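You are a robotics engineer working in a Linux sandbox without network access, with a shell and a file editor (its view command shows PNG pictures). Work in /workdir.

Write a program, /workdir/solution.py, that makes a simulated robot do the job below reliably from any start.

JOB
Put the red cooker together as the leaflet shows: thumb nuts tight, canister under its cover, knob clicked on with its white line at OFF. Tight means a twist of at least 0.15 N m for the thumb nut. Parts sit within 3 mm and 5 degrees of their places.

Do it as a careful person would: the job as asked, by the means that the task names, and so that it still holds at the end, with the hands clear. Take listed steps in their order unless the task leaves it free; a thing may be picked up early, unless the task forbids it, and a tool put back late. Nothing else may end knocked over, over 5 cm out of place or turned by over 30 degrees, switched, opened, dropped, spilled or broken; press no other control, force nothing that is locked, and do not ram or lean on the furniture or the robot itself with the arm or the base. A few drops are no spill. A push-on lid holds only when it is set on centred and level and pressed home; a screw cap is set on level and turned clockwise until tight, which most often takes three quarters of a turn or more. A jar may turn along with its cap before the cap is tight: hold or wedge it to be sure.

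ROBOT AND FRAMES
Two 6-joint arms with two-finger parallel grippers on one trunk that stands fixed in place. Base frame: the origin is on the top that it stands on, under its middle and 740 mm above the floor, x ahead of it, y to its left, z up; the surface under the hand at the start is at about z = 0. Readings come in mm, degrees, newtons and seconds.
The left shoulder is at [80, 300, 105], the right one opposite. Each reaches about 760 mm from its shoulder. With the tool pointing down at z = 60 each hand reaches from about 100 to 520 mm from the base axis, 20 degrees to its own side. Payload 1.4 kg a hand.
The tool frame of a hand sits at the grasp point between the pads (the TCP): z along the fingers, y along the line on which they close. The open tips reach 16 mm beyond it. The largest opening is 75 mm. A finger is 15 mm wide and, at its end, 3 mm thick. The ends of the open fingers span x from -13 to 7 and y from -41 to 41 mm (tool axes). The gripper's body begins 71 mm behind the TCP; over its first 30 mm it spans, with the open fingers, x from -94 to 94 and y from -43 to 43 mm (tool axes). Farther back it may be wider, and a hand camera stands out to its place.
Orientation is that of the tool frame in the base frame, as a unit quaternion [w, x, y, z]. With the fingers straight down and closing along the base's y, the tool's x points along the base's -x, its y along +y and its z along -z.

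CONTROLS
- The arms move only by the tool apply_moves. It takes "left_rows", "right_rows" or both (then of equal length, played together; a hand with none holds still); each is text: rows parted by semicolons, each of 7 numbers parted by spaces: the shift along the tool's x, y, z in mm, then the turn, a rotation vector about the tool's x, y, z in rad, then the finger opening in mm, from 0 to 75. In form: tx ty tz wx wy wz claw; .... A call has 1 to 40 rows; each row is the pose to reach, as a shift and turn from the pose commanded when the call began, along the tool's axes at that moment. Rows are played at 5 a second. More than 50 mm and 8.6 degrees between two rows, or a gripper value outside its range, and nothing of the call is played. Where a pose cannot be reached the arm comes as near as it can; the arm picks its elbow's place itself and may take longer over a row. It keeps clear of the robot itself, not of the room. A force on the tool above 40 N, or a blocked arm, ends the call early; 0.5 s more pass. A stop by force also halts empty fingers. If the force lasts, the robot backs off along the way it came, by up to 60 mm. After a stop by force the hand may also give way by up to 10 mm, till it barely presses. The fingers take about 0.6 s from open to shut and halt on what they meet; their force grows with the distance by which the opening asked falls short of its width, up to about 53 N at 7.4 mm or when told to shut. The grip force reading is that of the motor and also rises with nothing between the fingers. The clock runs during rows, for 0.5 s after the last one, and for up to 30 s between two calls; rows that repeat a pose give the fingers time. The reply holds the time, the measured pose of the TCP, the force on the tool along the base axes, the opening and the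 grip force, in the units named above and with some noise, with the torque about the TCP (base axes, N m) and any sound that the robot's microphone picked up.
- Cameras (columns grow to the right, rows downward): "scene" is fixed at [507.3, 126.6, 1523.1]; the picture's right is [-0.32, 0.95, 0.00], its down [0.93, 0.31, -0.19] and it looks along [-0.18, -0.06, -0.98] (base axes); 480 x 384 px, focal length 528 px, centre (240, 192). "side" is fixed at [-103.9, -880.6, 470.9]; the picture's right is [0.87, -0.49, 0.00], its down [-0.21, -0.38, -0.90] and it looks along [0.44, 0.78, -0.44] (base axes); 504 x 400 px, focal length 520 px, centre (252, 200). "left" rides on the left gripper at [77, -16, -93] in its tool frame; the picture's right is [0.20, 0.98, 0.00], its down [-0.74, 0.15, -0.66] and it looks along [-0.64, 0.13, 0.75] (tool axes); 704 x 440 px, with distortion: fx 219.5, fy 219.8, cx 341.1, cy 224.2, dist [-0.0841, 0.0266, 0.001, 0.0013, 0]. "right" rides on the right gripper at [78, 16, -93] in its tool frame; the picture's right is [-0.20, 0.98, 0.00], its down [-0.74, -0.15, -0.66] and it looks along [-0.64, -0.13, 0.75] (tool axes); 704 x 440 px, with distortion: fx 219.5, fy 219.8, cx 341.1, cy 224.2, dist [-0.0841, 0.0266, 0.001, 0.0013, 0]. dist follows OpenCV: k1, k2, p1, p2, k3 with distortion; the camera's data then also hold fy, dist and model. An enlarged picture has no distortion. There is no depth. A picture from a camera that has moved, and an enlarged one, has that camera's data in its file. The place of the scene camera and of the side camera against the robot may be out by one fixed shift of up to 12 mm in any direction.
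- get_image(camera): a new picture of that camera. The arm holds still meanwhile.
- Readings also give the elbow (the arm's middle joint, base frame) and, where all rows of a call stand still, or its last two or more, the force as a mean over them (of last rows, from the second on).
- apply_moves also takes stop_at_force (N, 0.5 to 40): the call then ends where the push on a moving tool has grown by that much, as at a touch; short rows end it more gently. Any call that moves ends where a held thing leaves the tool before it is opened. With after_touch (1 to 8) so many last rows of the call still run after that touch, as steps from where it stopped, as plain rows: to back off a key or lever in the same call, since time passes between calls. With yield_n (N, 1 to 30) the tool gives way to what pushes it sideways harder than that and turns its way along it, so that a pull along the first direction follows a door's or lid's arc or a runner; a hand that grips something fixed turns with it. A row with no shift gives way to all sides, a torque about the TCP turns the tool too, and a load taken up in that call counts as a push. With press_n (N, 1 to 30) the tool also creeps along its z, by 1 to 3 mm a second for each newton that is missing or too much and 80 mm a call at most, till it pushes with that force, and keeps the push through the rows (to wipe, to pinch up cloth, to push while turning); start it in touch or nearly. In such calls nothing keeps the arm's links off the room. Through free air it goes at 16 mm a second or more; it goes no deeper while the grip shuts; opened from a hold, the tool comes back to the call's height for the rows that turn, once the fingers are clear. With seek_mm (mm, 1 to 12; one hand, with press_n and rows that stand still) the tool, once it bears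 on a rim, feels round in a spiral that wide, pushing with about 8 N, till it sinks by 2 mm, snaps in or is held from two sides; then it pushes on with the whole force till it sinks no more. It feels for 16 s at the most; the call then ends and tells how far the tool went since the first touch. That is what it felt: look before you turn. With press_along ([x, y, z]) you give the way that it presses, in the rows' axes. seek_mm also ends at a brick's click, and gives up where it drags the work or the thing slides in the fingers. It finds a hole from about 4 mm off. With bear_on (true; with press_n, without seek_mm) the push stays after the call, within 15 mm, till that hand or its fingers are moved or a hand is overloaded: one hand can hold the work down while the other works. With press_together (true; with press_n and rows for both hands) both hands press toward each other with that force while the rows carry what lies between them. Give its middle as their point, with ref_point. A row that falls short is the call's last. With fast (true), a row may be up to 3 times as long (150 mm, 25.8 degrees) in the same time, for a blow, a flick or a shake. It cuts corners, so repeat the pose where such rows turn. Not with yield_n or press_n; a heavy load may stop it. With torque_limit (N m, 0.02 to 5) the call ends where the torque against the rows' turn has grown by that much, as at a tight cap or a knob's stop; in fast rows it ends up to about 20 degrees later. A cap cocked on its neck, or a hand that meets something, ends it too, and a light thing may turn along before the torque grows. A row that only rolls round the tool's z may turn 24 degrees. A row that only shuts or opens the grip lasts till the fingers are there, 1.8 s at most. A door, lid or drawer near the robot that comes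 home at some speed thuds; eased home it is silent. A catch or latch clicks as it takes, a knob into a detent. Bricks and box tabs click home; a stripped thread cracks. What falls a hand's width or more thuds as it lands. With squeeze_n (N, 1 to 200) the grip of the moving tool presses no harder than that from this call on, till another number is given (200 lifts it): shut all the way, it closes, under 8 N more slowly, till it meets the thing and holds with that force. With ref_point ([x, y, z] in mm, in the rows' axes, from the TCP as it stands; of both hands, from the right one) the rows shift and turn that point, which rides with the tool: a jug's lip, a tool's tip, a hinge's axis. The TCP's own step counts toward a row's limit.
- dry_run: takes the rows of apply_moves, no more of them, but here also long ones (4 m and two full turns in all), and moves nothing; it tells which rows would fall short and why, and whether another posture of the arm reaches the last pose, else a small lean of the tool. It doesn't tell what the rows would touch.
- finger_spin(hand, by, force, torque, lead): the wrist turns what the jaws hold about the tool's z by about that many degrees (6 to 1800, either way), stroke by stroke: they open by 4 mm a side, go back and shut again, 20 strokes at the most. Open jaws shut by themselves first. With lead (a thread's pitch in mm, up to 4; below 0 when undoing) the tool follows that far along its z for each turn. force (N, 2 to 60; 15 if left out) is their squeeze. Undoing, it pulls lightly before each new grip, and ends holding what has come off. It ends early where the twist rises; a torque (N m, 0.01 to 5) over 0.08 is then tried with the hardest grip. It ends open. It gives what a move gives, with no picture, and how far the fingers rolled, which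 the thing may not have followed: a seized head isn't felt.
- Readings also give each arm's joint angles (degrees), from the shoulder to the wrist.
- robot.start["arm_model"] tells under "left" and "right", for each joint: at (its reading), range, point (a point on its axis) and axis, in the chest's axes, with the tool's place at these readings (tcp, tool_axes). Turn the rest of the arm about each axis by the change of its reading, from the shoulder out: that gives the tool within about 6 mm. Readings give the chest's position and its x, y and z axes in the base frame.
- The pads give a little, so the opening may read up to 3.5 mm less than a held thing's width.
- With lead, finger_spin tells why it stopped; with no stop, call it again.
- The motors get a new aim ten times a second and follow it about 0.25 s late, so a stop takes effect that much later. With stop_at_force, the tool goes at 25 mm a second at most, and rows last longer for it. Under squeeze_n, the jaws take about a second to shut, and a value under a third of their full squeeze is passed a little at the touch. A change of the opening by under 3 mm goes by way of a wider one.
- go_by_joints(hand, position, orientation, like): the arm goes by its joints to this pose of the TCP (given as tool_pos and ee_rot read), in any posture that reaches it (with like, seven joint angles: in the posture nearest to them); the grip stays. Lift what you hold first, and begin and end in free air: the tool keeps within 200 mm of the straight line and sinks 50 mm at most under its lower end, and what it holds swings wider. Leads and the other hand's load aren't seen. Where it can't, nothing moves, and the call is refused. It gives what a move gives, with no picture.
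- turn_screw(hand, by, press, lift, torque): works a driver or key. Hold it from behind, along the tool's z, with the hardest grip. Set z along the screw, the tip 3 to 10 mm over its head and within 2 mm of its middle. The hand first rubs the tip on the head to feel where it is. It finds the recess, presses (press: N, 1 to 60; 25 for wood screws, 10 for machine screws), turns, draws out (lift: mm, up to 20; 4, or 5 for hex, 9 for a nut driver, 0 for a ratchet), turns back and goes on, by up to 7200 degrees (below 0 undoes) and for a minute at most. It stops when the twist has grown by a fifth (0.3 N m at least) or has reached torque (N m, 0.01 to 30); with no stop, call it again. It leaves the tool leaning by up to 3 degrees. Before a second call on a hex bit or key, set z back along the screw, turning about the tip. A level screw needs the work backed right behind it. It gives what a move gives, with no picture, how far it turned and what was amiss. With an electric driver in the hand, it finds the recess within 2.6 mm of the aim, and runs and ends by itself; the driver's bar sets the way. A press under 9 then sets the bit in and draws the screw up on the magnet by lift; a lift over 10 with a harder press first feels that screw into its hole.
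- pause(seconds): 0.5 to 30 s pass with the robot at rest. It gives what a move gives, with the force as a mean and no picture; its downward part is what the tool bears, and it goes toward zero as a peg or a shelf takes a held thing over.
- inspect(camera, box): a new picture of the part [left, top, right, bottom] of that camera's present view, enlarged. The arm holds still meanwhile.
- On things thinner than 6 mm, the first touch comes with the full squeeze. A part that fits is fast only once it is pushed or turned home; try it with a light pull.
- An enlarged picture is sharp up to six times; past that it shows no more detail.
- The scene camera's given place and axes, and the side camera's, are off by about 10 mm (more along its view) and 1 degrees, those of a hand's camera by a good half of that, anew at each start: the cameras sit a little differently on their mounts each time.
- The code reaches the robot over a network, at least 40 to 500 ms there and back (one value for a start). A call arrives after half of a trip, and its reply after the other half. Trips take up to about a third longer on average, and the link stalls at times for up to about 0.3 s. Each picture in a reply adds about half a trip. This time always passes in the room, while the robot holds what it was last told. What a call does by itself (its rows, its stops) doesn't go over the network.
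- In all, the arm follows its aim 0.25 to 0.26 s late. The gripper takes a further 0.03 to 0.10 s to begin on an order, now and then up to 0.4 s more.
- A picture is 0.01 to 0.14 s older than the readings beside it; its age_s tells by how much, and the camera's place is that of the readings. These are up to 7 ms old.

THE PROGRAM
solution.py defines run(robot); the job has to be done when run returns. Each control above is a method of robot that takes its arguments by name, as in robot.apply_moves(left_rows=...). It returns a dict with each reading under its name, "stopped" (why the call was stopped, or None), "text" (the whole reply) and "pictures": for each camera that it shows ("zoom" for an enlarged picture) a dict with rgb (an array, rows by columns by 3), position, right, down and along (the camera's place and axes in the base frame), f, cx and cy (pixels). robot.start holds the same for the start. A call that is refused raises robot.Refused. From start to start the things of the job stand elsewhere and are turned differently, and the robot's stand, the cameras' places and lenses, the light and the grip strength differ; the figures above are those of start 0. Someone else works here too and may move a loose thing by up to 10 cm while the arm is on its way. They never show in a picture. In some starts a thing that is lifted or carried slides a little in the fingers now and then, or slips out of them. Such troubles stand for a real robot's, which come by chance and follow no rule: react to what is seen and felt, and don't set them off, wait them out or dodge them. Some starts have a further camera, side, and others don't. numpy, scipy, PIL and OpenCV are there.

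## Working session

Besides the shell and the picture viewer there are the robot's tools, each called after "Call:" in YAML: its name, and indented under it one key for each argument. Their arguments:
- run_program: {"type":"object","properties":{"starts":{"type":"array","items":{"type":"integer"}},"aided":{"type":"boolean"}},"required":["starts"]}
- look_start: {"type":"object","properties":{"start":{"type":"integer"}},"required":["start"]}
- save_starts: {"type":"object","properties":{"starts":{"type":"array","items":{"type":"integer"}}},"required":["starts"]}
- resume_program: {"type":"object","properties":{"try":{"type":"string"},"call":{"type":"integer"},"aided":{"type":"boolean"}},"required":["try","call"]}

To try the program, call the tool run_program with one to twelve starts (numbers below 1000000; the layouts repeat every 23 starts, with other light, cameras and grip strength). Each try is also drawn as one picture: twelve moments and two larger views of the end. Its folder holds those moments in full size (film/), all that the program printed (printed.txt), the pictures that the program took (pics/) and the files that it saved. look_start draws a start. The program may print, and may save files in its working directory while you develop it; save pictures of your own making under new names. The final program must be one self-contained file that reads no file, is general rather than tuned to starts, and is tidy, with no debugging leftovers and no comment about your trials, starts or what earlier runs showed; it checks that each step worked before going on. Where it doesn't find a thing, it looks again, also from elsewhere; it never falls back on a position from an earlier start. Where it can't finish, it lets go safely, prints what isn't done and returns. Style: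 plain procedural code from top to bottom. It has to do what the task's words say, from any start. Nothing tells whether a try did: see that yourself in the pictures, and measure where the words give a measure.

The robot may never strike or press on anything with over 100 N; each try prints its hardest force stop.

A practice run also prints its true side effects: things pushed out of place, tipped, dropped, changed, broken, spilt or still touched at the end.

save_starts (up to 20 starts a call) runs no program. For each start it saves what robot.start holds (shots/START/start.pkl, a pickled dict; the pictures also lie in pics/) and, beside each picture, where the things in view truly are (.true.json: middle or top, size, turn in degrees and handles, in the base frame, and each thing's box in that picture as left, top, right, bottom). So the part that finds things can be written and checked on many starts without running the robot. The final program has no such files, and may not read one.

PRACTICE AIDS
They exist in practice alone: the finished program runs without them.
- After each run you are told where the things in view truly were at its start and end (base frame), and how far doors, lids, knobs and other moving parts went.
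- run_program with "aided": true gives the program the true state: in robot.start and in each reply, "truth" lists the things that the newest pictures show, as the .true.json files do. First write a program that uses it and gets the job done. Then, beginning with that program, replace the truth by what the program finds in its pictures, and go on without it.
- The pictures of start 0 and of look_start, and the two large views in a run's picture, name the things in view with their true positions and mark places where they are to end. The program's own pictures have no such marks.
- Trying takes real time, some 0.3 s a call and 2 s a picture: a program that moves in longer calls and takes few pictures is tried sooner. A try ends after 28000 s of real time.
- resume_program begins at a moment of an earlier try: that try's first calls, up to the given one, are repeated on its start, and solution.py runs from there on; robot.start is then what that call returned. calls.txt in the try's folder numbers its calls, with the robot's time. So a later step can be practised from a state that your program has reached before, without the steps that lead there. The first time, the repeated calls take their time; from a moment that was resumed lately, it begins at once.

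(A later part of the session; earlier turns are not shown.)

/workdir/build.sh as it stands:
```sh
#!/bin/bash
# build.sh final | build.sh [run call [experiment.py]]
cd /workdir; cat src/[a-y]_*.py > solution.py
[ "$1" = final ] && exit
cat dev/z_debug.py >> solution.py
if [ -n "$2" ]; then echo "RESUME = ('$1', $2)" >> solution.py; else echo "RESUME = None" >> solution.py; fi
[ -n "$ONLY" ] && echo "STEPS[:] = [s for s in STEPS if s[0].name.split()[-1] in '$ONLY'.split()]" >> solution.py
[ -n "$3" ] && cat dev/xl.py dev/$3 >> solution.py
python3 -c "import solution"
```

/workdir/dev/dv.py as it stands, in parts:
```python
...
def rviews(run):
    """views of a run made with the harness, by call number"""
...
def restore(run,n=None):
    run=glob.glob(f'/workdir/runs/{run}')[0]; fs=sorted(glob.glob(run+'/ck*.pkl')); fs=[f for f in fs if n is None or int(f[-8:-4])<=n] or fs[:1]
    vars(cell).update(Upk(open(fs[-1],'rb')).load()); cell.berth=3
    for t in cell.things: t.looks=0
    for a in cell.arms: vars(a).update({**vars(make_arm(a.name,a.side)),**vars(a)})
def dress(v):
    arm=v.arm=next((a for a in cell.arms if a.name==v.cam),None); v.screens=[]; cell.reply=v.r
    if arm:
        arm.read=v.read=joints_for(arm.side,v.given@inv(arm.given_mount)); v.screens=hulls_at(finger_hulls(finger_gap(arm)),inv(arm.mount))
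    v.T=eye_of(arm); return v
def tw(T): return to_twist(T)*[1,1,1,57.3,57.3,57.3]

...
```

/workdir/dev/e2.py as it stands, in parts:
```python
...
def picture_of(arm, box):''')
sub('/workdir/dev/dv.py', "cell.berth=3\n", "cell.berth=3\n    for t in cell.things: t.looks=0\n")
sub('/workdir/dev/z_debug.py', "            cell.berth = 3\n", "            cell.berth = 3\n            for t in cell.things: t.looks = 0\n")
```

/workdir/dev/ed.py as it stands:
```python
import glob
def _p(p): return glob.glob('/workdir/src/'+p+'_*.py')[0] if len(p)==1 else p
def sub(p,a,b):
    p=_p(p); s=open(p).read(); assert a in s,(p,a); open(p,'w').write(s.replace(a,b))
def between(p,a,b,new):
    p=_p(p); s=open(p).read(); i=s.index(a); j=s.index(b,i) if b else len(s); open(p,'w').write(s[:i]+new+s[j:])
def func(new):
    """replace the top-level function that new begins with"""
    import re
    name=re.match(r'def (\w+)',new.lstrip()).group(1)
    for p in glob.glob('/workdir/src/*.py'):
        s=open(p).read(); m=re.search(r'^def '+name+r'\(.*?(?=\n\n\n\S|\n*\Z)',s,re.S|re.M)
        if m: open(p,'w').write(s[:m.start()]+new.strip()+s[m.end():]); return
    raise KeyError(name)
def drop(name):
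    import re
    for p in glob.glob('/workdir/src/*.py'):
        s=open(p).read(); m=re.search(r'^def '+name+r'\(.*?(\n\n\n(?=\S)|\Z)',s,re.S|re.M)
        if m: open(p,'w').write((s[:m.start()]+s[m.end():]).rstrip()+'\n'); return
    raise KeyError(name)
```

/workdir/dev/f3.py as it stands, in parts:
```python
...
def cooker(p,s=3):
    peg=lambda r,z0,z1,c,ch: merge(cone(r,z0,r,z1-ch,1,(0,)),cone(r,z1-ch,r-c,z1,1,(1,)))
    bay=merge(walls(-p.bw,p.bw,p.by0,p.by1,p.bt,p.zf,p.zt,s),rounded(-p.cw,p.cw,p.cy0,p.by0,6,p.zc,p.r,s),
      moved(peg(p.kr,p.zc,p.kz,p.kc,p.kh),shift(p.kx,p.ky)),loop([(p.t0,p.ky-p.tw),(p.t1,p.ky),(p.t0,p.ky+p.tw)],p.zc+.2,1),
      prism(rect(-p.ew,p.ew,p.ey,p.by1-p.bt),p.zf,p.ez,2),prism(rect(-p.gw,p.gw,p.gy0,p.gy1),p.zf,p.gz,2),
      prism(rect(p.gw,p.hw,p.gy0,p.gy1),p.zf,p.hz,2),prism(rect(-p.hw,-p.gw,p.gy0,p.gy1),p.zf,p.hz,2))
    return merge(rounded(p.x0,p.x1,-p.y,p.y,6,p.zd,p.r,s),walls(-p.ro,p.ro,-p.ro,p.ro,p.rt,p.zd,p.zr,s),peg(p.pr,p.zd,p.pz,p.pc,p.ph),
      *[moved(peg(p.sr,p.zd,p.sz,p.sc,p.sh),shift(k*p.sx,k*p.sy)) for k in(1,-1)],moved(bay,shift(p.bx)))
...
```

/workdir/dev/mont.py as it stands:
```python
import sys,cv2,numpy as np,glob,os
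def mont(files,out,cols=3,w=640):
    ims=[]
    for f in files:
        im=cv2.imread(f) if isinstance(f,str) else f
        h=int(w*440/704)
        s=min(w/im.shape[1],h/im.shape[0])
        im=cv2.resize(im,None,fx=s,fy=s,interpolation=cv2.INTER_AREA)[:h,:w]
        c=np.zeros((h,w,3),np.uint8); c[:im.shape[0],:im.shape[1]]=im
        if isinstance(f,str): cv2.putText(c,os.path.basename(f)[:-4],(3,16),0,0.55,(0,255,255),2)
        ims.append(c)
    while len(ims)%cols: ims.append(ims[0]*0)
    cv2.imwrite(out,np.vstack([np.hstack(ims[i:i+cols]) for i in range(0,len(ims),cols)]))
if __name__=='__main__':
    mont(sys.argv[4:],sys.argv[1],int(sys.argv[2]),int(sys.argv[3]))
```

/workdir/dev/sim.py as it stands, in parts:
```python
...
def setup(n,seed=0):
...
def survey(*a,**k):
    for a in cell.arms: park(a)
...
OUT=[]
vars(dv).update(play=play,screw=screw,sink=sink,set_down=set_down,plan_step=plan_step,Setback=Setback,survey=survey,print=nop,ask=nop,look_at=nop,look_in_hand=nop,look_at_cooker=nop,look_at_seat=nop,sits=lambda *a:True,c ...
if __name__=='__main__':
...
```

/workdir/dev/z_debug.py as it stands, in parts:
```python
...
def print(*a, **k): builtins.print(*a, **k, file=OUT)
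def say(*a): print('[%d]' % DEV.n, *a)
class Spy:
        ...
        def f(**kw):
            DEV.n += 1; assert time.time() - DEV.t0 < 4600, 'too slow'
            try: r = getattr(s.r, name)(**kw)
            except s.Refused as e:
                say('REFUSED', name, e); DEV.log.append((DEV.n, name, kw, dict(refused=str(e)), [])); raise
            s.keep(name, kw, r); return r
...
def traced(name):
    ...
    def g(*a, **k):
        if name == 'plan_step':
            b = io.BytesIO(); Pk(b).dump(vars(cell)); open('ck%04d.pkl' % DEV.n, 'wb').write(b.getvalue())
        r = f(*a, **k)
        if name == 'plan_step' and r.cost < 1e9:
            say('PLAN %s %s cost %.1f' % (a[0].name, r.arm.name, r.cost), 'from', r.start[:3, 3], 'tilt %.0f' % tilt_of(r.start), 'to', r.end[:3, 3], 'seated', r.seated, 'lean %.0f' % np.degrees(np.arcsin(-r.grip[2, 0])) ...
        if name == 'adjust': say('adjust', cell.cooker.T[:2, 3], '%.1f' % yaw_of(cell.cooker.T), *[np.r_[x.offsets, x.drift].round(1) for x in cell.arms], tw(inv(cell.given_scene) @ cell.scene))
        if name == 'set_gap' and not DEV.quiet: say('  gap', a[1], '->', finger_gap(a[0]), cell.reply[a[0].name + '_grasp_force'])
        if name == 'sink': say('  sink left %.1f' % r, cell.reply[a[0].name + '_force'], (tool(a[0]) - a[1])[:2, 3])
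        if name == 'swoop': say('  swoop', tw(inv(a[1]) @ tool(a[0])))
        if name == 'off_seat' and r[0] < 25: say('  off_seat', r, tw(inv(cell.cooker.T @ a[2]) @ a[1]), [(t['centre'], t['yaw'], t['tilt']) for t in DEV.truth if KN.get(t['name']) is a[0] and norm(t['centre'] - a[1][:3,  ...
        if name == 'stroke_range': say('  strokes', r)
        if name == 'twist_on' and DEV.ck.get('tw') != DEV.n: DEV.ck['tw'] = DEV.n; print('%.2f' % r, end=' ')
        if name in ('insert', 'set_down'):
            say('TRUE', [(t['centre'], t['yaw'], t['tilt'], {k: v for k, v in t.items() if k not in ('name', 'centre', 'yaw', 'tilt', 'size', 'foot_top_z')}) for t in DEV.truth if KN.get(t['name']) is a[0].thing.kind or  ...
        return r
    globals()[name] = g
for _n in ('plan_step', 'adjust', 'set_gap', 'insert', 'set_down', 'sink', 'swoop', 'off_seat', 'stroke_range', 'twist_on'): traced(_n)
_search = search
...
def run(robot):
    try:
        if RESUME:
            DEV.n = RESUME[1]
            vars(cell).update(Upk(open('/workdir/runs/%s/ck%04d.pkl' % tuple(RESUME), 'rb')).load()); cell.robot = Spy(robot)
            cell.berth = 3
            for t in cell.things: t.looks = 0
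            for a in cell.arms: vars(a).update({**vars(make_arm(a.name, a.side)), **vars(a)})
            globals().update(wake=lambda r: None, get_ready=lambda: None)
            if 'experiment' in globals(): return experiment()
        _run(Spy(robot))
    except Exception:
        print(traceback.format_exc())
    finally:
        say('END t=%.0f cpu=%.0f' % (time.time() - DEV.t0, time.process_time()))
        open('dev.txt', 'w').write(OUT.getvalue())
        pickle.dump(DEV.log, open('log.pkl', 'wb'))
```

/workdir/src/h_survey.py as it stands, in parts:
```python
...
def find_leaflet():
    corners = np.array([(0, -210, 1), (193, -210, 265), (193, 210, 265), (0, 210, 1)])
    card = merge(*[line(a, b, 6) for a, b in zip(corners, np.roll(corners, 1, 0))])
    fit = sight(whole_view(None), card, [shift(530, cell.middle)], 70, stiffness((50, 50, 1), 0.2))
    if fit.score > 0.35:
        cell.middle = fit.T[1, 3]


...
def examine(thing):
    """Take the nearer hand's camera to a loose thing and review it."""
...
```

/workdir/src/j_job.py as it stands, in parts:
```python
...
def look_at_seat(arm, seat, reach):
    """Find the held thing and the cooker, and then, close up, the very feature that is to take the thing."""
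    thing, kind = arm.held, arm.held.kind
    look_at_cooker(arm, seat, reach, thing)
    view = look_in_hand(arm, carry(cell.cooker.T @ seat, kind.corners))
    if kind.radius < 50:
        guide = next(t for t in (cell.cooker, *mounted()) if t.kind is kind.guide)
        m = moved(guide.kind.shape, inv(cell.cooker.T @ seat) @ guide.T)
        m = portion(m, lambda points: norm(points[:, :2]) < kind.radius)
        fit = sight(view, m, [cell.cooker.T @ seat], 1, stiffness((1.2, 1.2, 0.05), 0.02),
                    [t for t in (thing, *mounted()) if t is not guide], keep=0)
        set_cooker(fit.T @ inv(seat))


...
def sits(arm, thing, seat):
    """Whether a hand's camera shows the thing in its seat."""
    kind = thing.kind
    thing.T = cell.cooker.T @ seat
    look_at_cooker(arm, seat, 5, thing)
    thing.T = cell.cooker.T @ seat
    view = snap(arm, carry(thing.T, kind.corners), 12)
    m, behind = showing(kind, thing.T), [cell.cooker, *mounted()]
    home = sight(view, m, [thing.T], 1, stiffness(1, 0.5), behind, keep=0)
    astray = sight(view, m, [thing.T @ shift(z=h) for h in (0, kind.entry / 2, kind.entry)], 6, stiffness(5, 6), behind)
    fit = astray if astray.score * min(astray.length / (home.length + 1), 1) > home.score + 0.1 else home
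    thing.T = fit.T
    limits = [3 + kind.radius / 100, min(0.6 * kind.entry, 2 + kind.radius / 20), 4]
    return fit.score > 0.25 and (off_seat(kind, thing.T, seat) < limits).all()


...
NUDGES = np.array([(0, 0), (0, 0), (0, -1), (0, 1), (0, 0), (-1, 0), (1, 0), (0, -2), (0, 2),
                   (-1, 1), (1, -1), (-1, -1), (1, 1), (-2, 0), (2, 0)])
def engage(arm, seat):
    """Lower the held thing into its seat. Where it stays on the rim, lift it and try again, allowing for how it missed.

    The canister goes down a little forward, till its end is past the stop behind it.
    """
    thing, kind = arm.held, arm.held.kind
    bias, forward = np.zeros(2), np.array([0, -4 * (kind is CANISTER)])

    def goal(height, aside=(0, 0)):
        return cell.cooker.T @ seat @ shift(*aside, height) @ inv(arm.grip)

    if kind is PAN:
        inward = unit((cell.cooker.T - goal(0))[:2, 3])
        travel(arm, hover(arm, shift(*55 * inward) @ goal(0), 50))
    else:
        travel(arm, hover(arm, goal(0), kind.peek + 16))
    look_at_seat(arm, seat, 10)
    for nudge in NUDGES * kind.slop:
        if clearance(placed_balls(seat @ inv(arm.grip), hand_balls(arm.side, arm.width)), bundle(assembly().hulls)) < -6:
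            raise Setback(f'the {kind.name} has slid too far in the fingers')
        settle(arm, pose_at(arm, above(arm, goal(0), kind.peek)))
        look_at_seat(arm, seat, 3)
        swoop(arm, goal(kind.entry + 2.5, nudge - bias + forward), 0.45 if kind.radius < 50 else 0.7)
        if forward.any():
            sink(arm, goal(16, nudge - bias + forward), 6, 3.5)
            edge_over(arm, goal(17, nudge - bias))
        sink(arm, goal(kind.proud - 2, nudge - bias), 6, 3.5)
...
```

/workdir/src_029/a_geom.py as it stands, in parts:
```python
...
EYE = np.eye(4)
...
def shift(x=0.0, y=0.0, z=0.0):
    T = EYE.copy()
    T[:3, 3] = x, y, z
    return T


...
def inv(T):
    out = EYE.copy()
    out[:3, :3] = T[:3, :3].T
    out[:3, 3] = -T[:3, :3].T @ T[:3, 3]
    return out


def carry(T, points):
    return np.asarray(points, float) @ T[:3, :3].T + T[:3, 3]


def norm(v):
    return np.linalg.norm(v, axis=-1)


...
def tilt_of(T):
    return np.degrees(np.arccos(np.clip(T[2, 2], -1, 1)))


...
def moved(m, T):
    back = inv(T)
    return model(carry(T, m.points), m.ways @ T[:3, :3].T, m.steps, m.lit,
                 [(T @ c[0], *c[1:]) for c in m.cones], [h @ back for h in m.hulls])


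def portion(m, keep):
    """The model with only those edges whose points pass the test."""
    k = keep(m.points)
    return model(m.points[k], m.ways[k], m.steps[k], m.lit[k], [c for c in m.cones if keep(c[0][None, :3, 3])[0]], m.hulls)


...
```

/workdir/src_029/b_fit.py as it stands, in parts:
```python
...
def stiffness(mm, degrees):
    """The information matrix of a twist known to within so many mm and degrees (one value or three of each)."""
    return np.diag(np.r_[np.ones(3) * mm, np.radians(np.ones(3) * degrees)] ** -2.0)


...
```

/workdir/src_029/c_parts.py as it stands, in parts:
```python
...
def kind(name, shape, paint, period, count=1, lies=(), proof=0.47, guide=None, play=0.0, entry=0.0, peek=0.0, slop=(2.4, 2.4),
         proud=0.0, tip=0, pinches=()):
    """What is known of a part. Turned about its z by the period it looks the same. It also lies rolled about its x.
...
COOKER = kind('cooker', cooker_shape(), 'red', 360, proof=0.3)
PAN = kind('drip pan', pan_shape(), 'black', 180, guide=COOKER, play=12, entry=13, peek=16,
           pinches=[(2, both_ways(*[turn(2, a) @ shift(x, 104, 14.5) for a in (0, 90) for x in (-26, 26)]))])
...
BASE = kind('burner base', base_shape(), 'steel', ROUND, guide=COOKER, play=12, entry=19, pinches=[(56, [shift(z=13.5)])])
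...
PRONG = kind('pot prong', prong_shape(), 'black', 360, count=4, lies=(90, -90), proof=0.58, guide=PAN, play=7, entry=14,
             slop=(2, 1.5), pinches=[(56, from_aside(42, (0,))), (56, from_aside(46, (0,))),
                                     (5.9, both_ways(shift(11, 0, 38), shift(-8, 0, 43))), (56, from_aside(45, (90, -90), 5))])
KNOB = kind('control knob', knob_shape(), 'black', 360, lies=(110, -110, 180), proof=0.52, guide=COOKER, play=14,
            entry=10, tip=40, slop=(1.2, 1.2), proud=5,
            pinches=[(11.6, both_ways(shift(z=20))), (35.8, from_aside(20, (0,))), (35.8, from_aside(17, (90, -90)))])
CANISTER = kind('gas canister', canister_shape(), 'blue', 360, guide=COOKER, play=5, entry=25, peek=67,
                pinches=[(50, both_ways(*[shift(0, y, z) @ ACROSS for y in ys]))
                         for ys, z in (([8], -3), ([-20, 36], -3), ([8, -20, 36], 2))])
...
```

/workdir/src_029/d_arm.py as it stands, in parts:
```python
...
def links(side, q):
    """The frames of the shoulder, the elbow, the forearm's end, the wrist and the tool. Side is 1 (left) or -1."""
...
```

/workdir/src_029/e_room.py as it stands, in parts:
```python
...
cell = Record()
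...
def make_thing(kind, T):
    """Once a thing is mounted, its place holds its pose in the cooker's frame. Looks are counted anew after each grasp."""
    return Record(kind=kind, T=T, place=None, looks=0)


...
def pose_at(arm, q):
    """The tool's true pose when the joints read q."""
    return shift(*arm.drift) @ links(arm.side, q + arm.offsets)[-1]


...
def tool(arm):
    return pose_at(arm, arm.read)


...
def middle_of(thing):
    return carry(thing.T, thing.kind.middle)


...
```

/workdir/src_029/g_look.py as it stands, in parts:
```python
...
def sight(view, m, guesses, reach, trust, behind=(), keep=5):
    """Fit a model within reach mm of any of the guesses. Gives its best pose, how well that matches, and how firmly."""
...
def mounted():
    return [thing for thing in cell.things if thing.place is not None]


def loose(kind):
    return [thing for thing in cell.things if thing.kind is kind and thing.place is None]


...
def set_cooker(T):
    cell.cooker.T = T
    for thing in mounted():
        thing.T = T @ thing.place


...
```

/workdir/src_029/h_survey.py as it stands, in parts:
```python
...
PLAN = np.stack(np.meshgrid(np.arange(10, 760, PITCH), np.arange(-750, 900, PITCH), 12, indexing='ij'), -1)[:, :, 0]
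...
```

View /workdir/tmp/a.png

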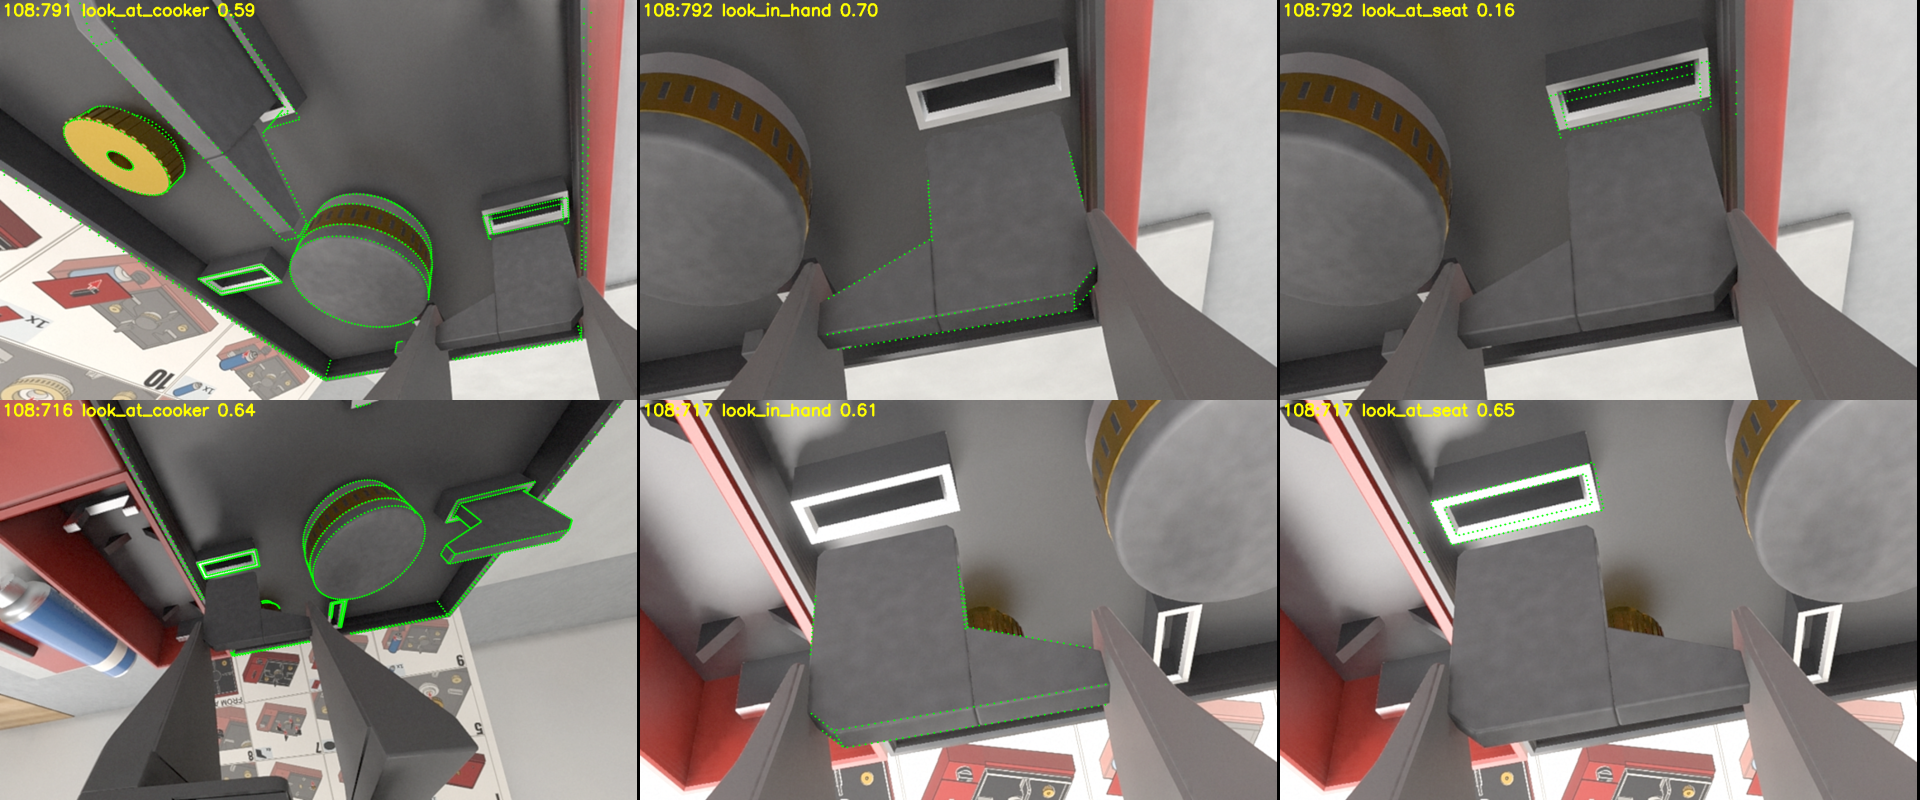

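```bash
cd /workdir/dev; cat > e32.py <<'E'
from ed import *
sub('j',"""        fit = sight(view, m, [cell.cooker.T @ seat], 1, stiffness((1.2, 1.2, 0.05), 0.02),
                    [t for t in (thing, *mounted()) if t is not guide], keep=0)
        set_cooker(fit.T @ inv(seat))
""","""        behind = [t for t in (thing, *mounted()) if t is not guide]
        near, far = [sight(view, m, [cell.cooker.T @ seat], mm, stiffness((mm, mm, 0.05), 0.02), behind, keep)
                     for mm, keep in ((1.2, 0), (4, 2))]
        set_cooker((far if guide.kind is PAN and far.score > near.score + 0.1 else near).T @ inv(seat))
""")
sub('h',"""    if fit.score > 0.35:
        set_cooker(fit.T)
""","""    if fit.score > 0.35 and norm((carry(fit.T, COOKER.corners) - carry(cell.cooker.T, COOKER.corners))[:, :2]).max() > 5:
        set_cooker(fit.T)
""")
sub('j',"""    for nudge in NUDGES * kind.slop:
""","""    for nudge in (NUDGES if abs(arm.grip[0, 1]) > 0.5 else NUDGES[:, ::-1]) * kind.slop:
""")
sub('j',"""    The canister goes down a little forward, till its end is past the stop behind it.
""","""    Further tries are nudged aside, first along the camera's view, where it measures worst. The canister goes down
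    a little forward, till its end is past the stop behind it.
""")
E
python3 e32.py; cat > p43.py <<'E'
from dv import *
for rd in sorted(glob.glob('/workdir/runs/029_*')):
    rn=os.path.basename(rd); L,V=rviews(rn); out=[]
    txt=open(rd+'/dev.txt').read()
    import re
    plans=[(int(a),b) for a,b in re.findall(r'\[(\d+)\] PLAN \w+ (\w+)',txt)]
    for n,v in V.items():
        if 'look_at_seat' not in v.who or [b for a,b in plans if a<n][-1]!='prong': continue
        restore(rn,n); dress(v); arm=v.arm
        fs=[e for e in L if e[0]==n and e[1]=='fit']; f=fs[-1][3]
        th=make_thing(PRONG,EYE); arm.held=th; arm.grip=arm.mount@max([e[3] for e in fs[:-1]],key=lambda f:f['score'])['seen']
        m=portion(moved(PAN.shape,inv(shift(66,0,3))),lambda p:norm(p[:,:2])<PRONG.radius); T=v.T@f['seen']
        behind=[th]+[t for t in mounted() if t.kind is not PAN]
        far=sight(v,m,[T],4,stiffness((4,4,.05),.02),behind,2); v.slopes={}
        out.append('%.2f'%f['score']+('>%.2f%s'%(far.score,tw(inv(T)@far.T)[:2].round(1)) if far.score>f['score']+.05 else ''))
    print(rn,' '.join(out),flush=True)
E
python3 p43.py
```

```text
029_start100 0.64 0.62>0.81[0.1 0. ] 0.75 0.73 0.76 0.91 0.75 0.85
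029_start104 0.83 0.74 0.90 0.87 0.83 0.88 0.70 0.71 0.91 0.91 0.70 0.70 0.83 0.77
029_start108 0.12>0.68[-0.1  4.3] 0.12>0.65[-0.   3.3] 0.16>0.58[-0.   3.4] 0.17>0.60[-0.   4.3] 0.14>0.65[-0.   3.4] 0.84 0.92 0.79 0.65 0.59 0.74 0.65 0.12>0.69[-0.1  3.9] 0.16>0.67[-0.1  3.2] 0.16>0.67[-0.1  3.3] 0.16>0.67[-0.1  3.8] 0.21>0.79[-0.1  3.3] 0.71 0.75>0.92[-0. -0.] 0.71
029_start109 0.86 0.73 0.86 0.81 0.84 0.72 0.71 0.93 0.86 0.89 0.81 0.78
029_start111 0.76 0.77 0.88 0.93 0.84 0.93 0.89 0.92 0.89 0.87 0.77 0.76>0.95[-0.  0.]
029_start55 0.75 0.81 0.69 0.68 0.70 0.62>0.83[ 0.3 -0. ] 0.70>0.83[-0.2 -0.1] 0.87 0.93
029_start75 0.56>0.70[-2.3  0. ] 0.35>0.66[-2.2 -2.2] 0.89 0.87 0.57>0.70[-2.2 -0. ] 0.44>0.65[-0.  -2.3] 0.46>0.81[-0.  -2.3] 0.77 0.34>0.74[-0.   2.2] 0.41>0.69[-0.   2.3] 0.73 0.70 0.87 0.90 0.78 0.78
029_start79 0.07>0.59[-0.1  3.8] 0.10>0.65[-0.   3.8] 0.14>0.56[0.  3.7] 0.73 0.78 0.68 0.70 0.91 0.87 0.87 0.75
029_start84 0.76 0.77 0.94 0.92 0.91 0.73 0.70 0.71>0.82[ 0. -0.] 0.91 0.91 0.75 0.75
029_start91 0.88 0.88 0.85 0.89 0.74 0.69>0.90[0. 0.] 0.73 0.73 0.73
029_start94 
029_start97 0.78 0.68>0.84[-0. -0.] 0.70>0.87[-0. -0.] 0.88 0.87 0.70 0.71>0.87[-0. -0.] 0.64 0.61>0.76[-0.5  0. ] 0.64 0.79 0.88 0.77 0.71>0.91[0. 0.]
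```

```bash
cd /workdir/dev; sed -e "s/029_\*/029_start75*/" -e "s/^        out.append.*/        if far.score>f['score']+.1: out.append(draw(v,m,far.seen,im=draw(v,m,f['seen'],col=(0,0,255))))/" -e "s/^    print(rn.*/    mont(out[:6],'..\/tmp\/a.png',3,640)/" p43.py > p44.py; python3 p44.py
```

```text
(no output)
```

View /workdir/tmp/a.png

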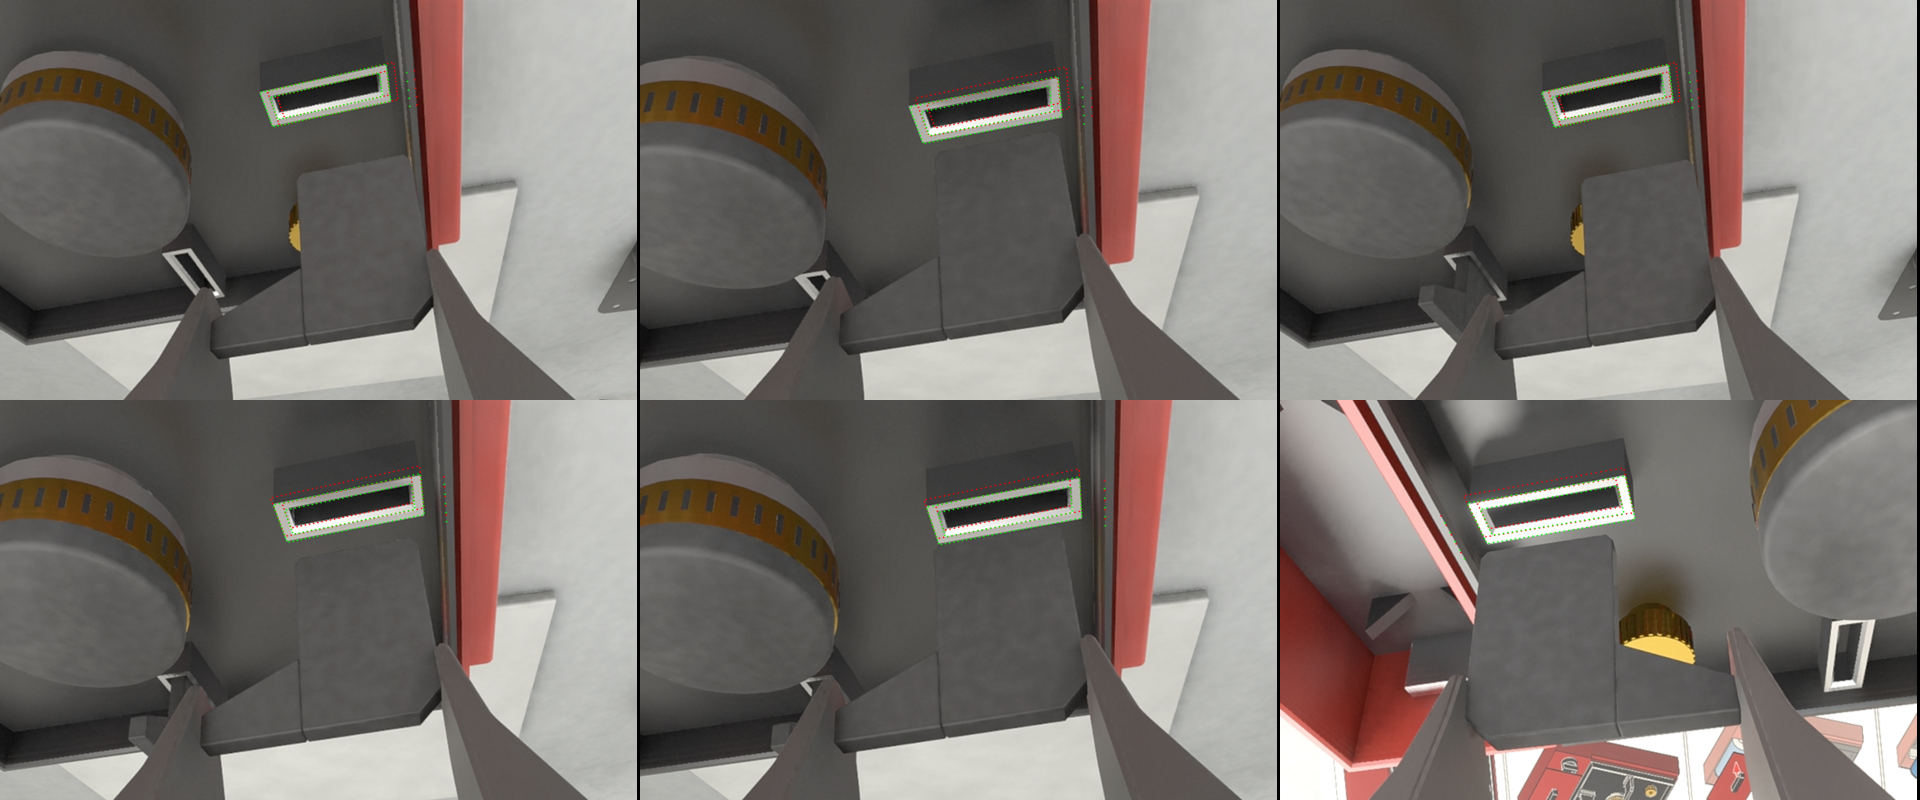

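```bash
cd /workdir/dev; cat > e33.py <<'E'
from ed import *
sub('j',"limits = [3 + kind.radius / 100, min","limits = [5.5 if kind is PAN or kind is PRONG else 3 + kind.radius / 100, min")
sub('/workdir/dev/dv.py',"cell.berth=3\n","cell.berth=3; cell.doubted=[]; cell.random=np.random.default_rng(0)\n")
sub('/workdir/dev/z_debug.py',"            cell.berth = 3\n","            cell.berth = 3; cell.doubted = []; cell.random = np.random.default_rng(0)\n")
sub('/workdir/dev/sim.py',"survey=survey,","survey=survey,review=nop,")
sub('/workdir/dev/z_debug.py',"        if name == 'stroke_range'","        if name == 'review': say('REVIEW', a[1].kind.name, middle_of(a[1]), tilt_of(a[1].T), any(t is a[1] for t in cell.things))\n        if name == 'edge_over': say('  edge_over', (tool(a[0]) - a[1])[:3, 3])\n        if name == 'stroke_range'")
sub('/workdir/dev/z_debug.py',"'stroke_range', 'twist_on')","'stroke_range', 'twist_on', 'review', 'edge_over')")
E
python3 e33.py; (timeout 500 python3 sim.py 3 2 5 8 9 14 > ../tmp/s1.txt &  timeout 500 python3 sim.py 4 7 11 18 21 20 > ../tmp/s2.txt; wait); cat ../tmp/s1.txt ../tmp/s2.txt
```

```text
2 65s pan:L1/0 nut:R0/15 s120 ~nut:R11/-55 nut:L0/5 s150 base:L0/10 ring:L0/10 cap:L0/5 pron:R1/15 pron:L3/5 pron:R1/15 pron:R5/30 pron:R1/15 knob:R0/5 cani:R3/5 cove:R0/5
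5 32s pan:L1/20 nut:R0/10 s150 nut:R0/20 s120 base:L0/10 ring:L0/10 cap:L0/10 pron:R1/10 pron:R1/10 pron:R1/20 pron:R1/20 ~knob:R3/5 knob:R1/20 ~cani:R4/10 cani:L2/10 cove:R5/30
8 32s pan:L1/0 nut:R0/10 s150 nut:R1/20 s105 base:L0/10 ring:L0/5 cap:L1/5 pron:R1/10 pron:R1/5 pron:R2/25 pron:R1/15 ~knob:R3/5 knob:R1/25 ~cani:R4/15 cani:L2/5 cove:R5/30
9 27s pan:L1/5 nut:R0/20 s150 ~nut:R8/40 nut:R0/10 s150 base:L0/15 ring:R0/10 cap:R0/10 pron:R1/5 pron:R1/10 pron:R2/20 pron:R1/15 knob:R1/0 cani:R3/5 cove:R0/5
14 44s pan:L1/5 nut:R0/15 s120 nut:R0/20 s105 base:L0/10 ~ring:L4/10 ring:L0/10 cap:L0/5 pron:R1/15 pron:R1/15 pron:R4/30 pron:L6/-20 knob:R1/5 cani:R2/5 cove:R0/5
7 41s pan:L1/0 nut:L2/35 s150 ~nut:R2/5 nut:L0/10 s150 base:L0/5 ring:L0/10 cap:L4/-25 pron:L3/0 pron:L1/10 pron:L3/15 pron:L1/15 pron:L1/5 ~knob:R2/5 knob:L0/5 cani:L2/10 cove:R3/35
11 40s pan:L1/0 ~nut:R2/5 nut:L0/10 s150 ~nut:R2/5 nut:L0/10 s150 base:L0/10 ring:L0/5 cap:L0/5 pron:L3/15 pron:L2/20 pron:L2/30 pron:L4/0 knob:R1/10 ~cani:R4/5 cani:L2/10 cove:R1/25
18 24s pan:L1/0 nut:L2/35 s150 ~nut:R2/15 nut:L0/10 s150 base:L0/10 ring:L3/5 cap:L1/-10 pron:L3/0 pron:L1/5 pron:L1/10 pron:L2/0 knob:R1/20 cani:L2/10 cove:L2/25
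21 32s pan:L1/0 nut:R3/35 s60 ~nut:R2/5 nut:L0/10 s150 base:L0/0 ring:L0/5 cap:L0/10 pron:L4/20 pron:L2/25 pron:R3/35 pron:L4/5 knob:R1/10 cani:R3/15 cove:R1/20
20 39s pan:L1/5 nut:R2/35 s60 ~nut:R3/25 nut:L0/5 s150 base:L3/35 ring:L0/5 cap:L3/-10 pron:L3/5 pron:L1/20 pron:L3/15 pron:L2/30 pron:L1/15 knob:R1/10 cani:R3/15 cove:R1/20
```

```bash
cd /workdir/dev; cat > p45.py <<'E'
import dv
_sv,_rv=dv.survey,dv.review
from sim import *
dv.survey,dv.review=_sv,_rv
setup(2,1); N=[0]
def inspect(camera,box):
    N[0]+=1
    arm=next((a for a in cell.arms if a.name==camera),None)
    T=links(arm.side,arm.read)[-1]@arm.given_mount if arm else cell.given_scene
    rgb=np.random.default_rng(0).integers(150,156,(440,704,3)).astype(np.uint8)
    return dict(pictures=dict(zoom=dict(rgb=rgb,position=T[:3,3],right=T[:3,0],down=T[:3,1],along=T[:3,2],f=300.,cx=352.,cy=220.)))
cell.robot.inspect=inspect
t0=time.time()
for k in (KNOB,BASE,PAN,PRONG,CANISTER): examine(loose(k)[0]); print(k.name,len(cell.doubted),N,time.time()-t0)
_tr=travel
def tr(a,q,*x): print(a.name,q.round(),pose_at(a,q)[:3,3].round()); _tr(a,q,*x)
dv.travel=tr
dv.survey([BASE]); print(N,OUT,time.time()-t0)
E
python3 p45.py
```

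```text
control knob 1 [1] 3.1490769386291504
burner base 1 [1] 3.7956836223602295
drip pan 2 [2] 5.171641111373901
pot prong 3 [3] 6.856390476226807
gas canister 4 [4] 9.05324673652649
right [-45. -55. 138.  25.  90.   0.] [ 246. -489.  235.]
[6] [] 11.384344100952148
```

```bash
cd /workdir/dev; sed -i 's/^dv.survey(\[BASE\])/forget(loose(BASE)[0]); dv.survey([BASE])/' p45.py; python3 p45.py | tail -42; cd ..; ./build.sh
```

```text
control knob 1 [1] 3.1163339614868164
burner base 1 [1] 3.758598566055298
drip pan 2 [2] 5.7953104972839355
pot prong 3 [3] 8.090198516845703
gas canister 4 [4] 10.91678762435913
right [-45. -55. 138.  25.  90.   0.] [ 246. -489.  235.]
left [55. 41. 28. 40. 90.  0.] [ 398. -207.  322.]
right [-4. 24. 51. 42. 90.  0.] [ 605. -333.  321.]
left [-35.  -9.  46.  60.  90.   0.] [325. 494. 527.]
right [74. 42. 25. 59. 90.  0.] [202. 240. 276.]
left [-42. -25.  35.  50.  90.   0.] [157. 396. 685.]
right [-82.  10.  54.  73.  90.   0.] [ 126. -706.  317.]
right [-45. -55. 138.  25.  90.   0.] [ 246. -489.  235.]
left [-54. -24.  93.  82.  90.   1.] [181. 476. 258.]
left [ 11. -23.  93.  82.  90.   2.] [260. 261. 257.]
left [ 48. -27.  94.  82.  92.   1.] [185. 160. 263.]
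left [ 2. 13. 47. 82. 85.  5.] [439. 271. 319.]
left [62. 18. 47. 82. 93.  3.] [241. -45. 286.]
left [-45. -55. 138.  25.  90.   0.] [242. 491. 233.]
right [-70. -26.  96.  82.  85.   5.] [ 145. -485.  251.]
right [ 15. -27.  95.  82.  89.   2.] [ 240. -251.  262.]
right [ 50. -22.  93.  82.  93.   0.] [ 193. -153.  257.]
right [-50.  17.  44.  82.  91.  -3.] [ 318. -615.  307.]
right [-9. 18. 42. 82. 93.  3.] [ 456. -370.  313.]
right [62. 17. 45. 82. 94.  0.] [247.  39. 301.]
right [-45. -55. 138.  25.  90.   0.] [ 246. -489.  235.]
left [ -4.  -6.  92.  82.  88. 110.] [362. 279. 213.]
left [ 67.  -2.  95.  82.  88. 105.] [122.  15. 178.]
left [   0.   -4.   93.   82.   87. -112.] [360. 337. 194.]
left [  48.   -6.   94.   82.   86. -110.] [274. 105. 198.]
left [-45. -55. 138.  25.  90.   0.] [242. 491. 233.]
right [-48.  -6.  98.  82.  93. 112.] [ 280. -499.  184.]
right [ 12.  -8.  94.  82.  95. 113.] [ 339. -217.  209.]
right [ 59.  -7.  93.  82.  90. 106.] [166. -33. 210.]
right [ -52.   -3.   98.   82.   86. -107.] [ 218. -554.  163.]
right [   9.   -6.   94.   82.   93. -113.] [ 361. -300.  206.]
right [  48.   -4.   94.   82.   85. -112.] [273. -95. 190.]
[30] [] 19.837056875228882
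```

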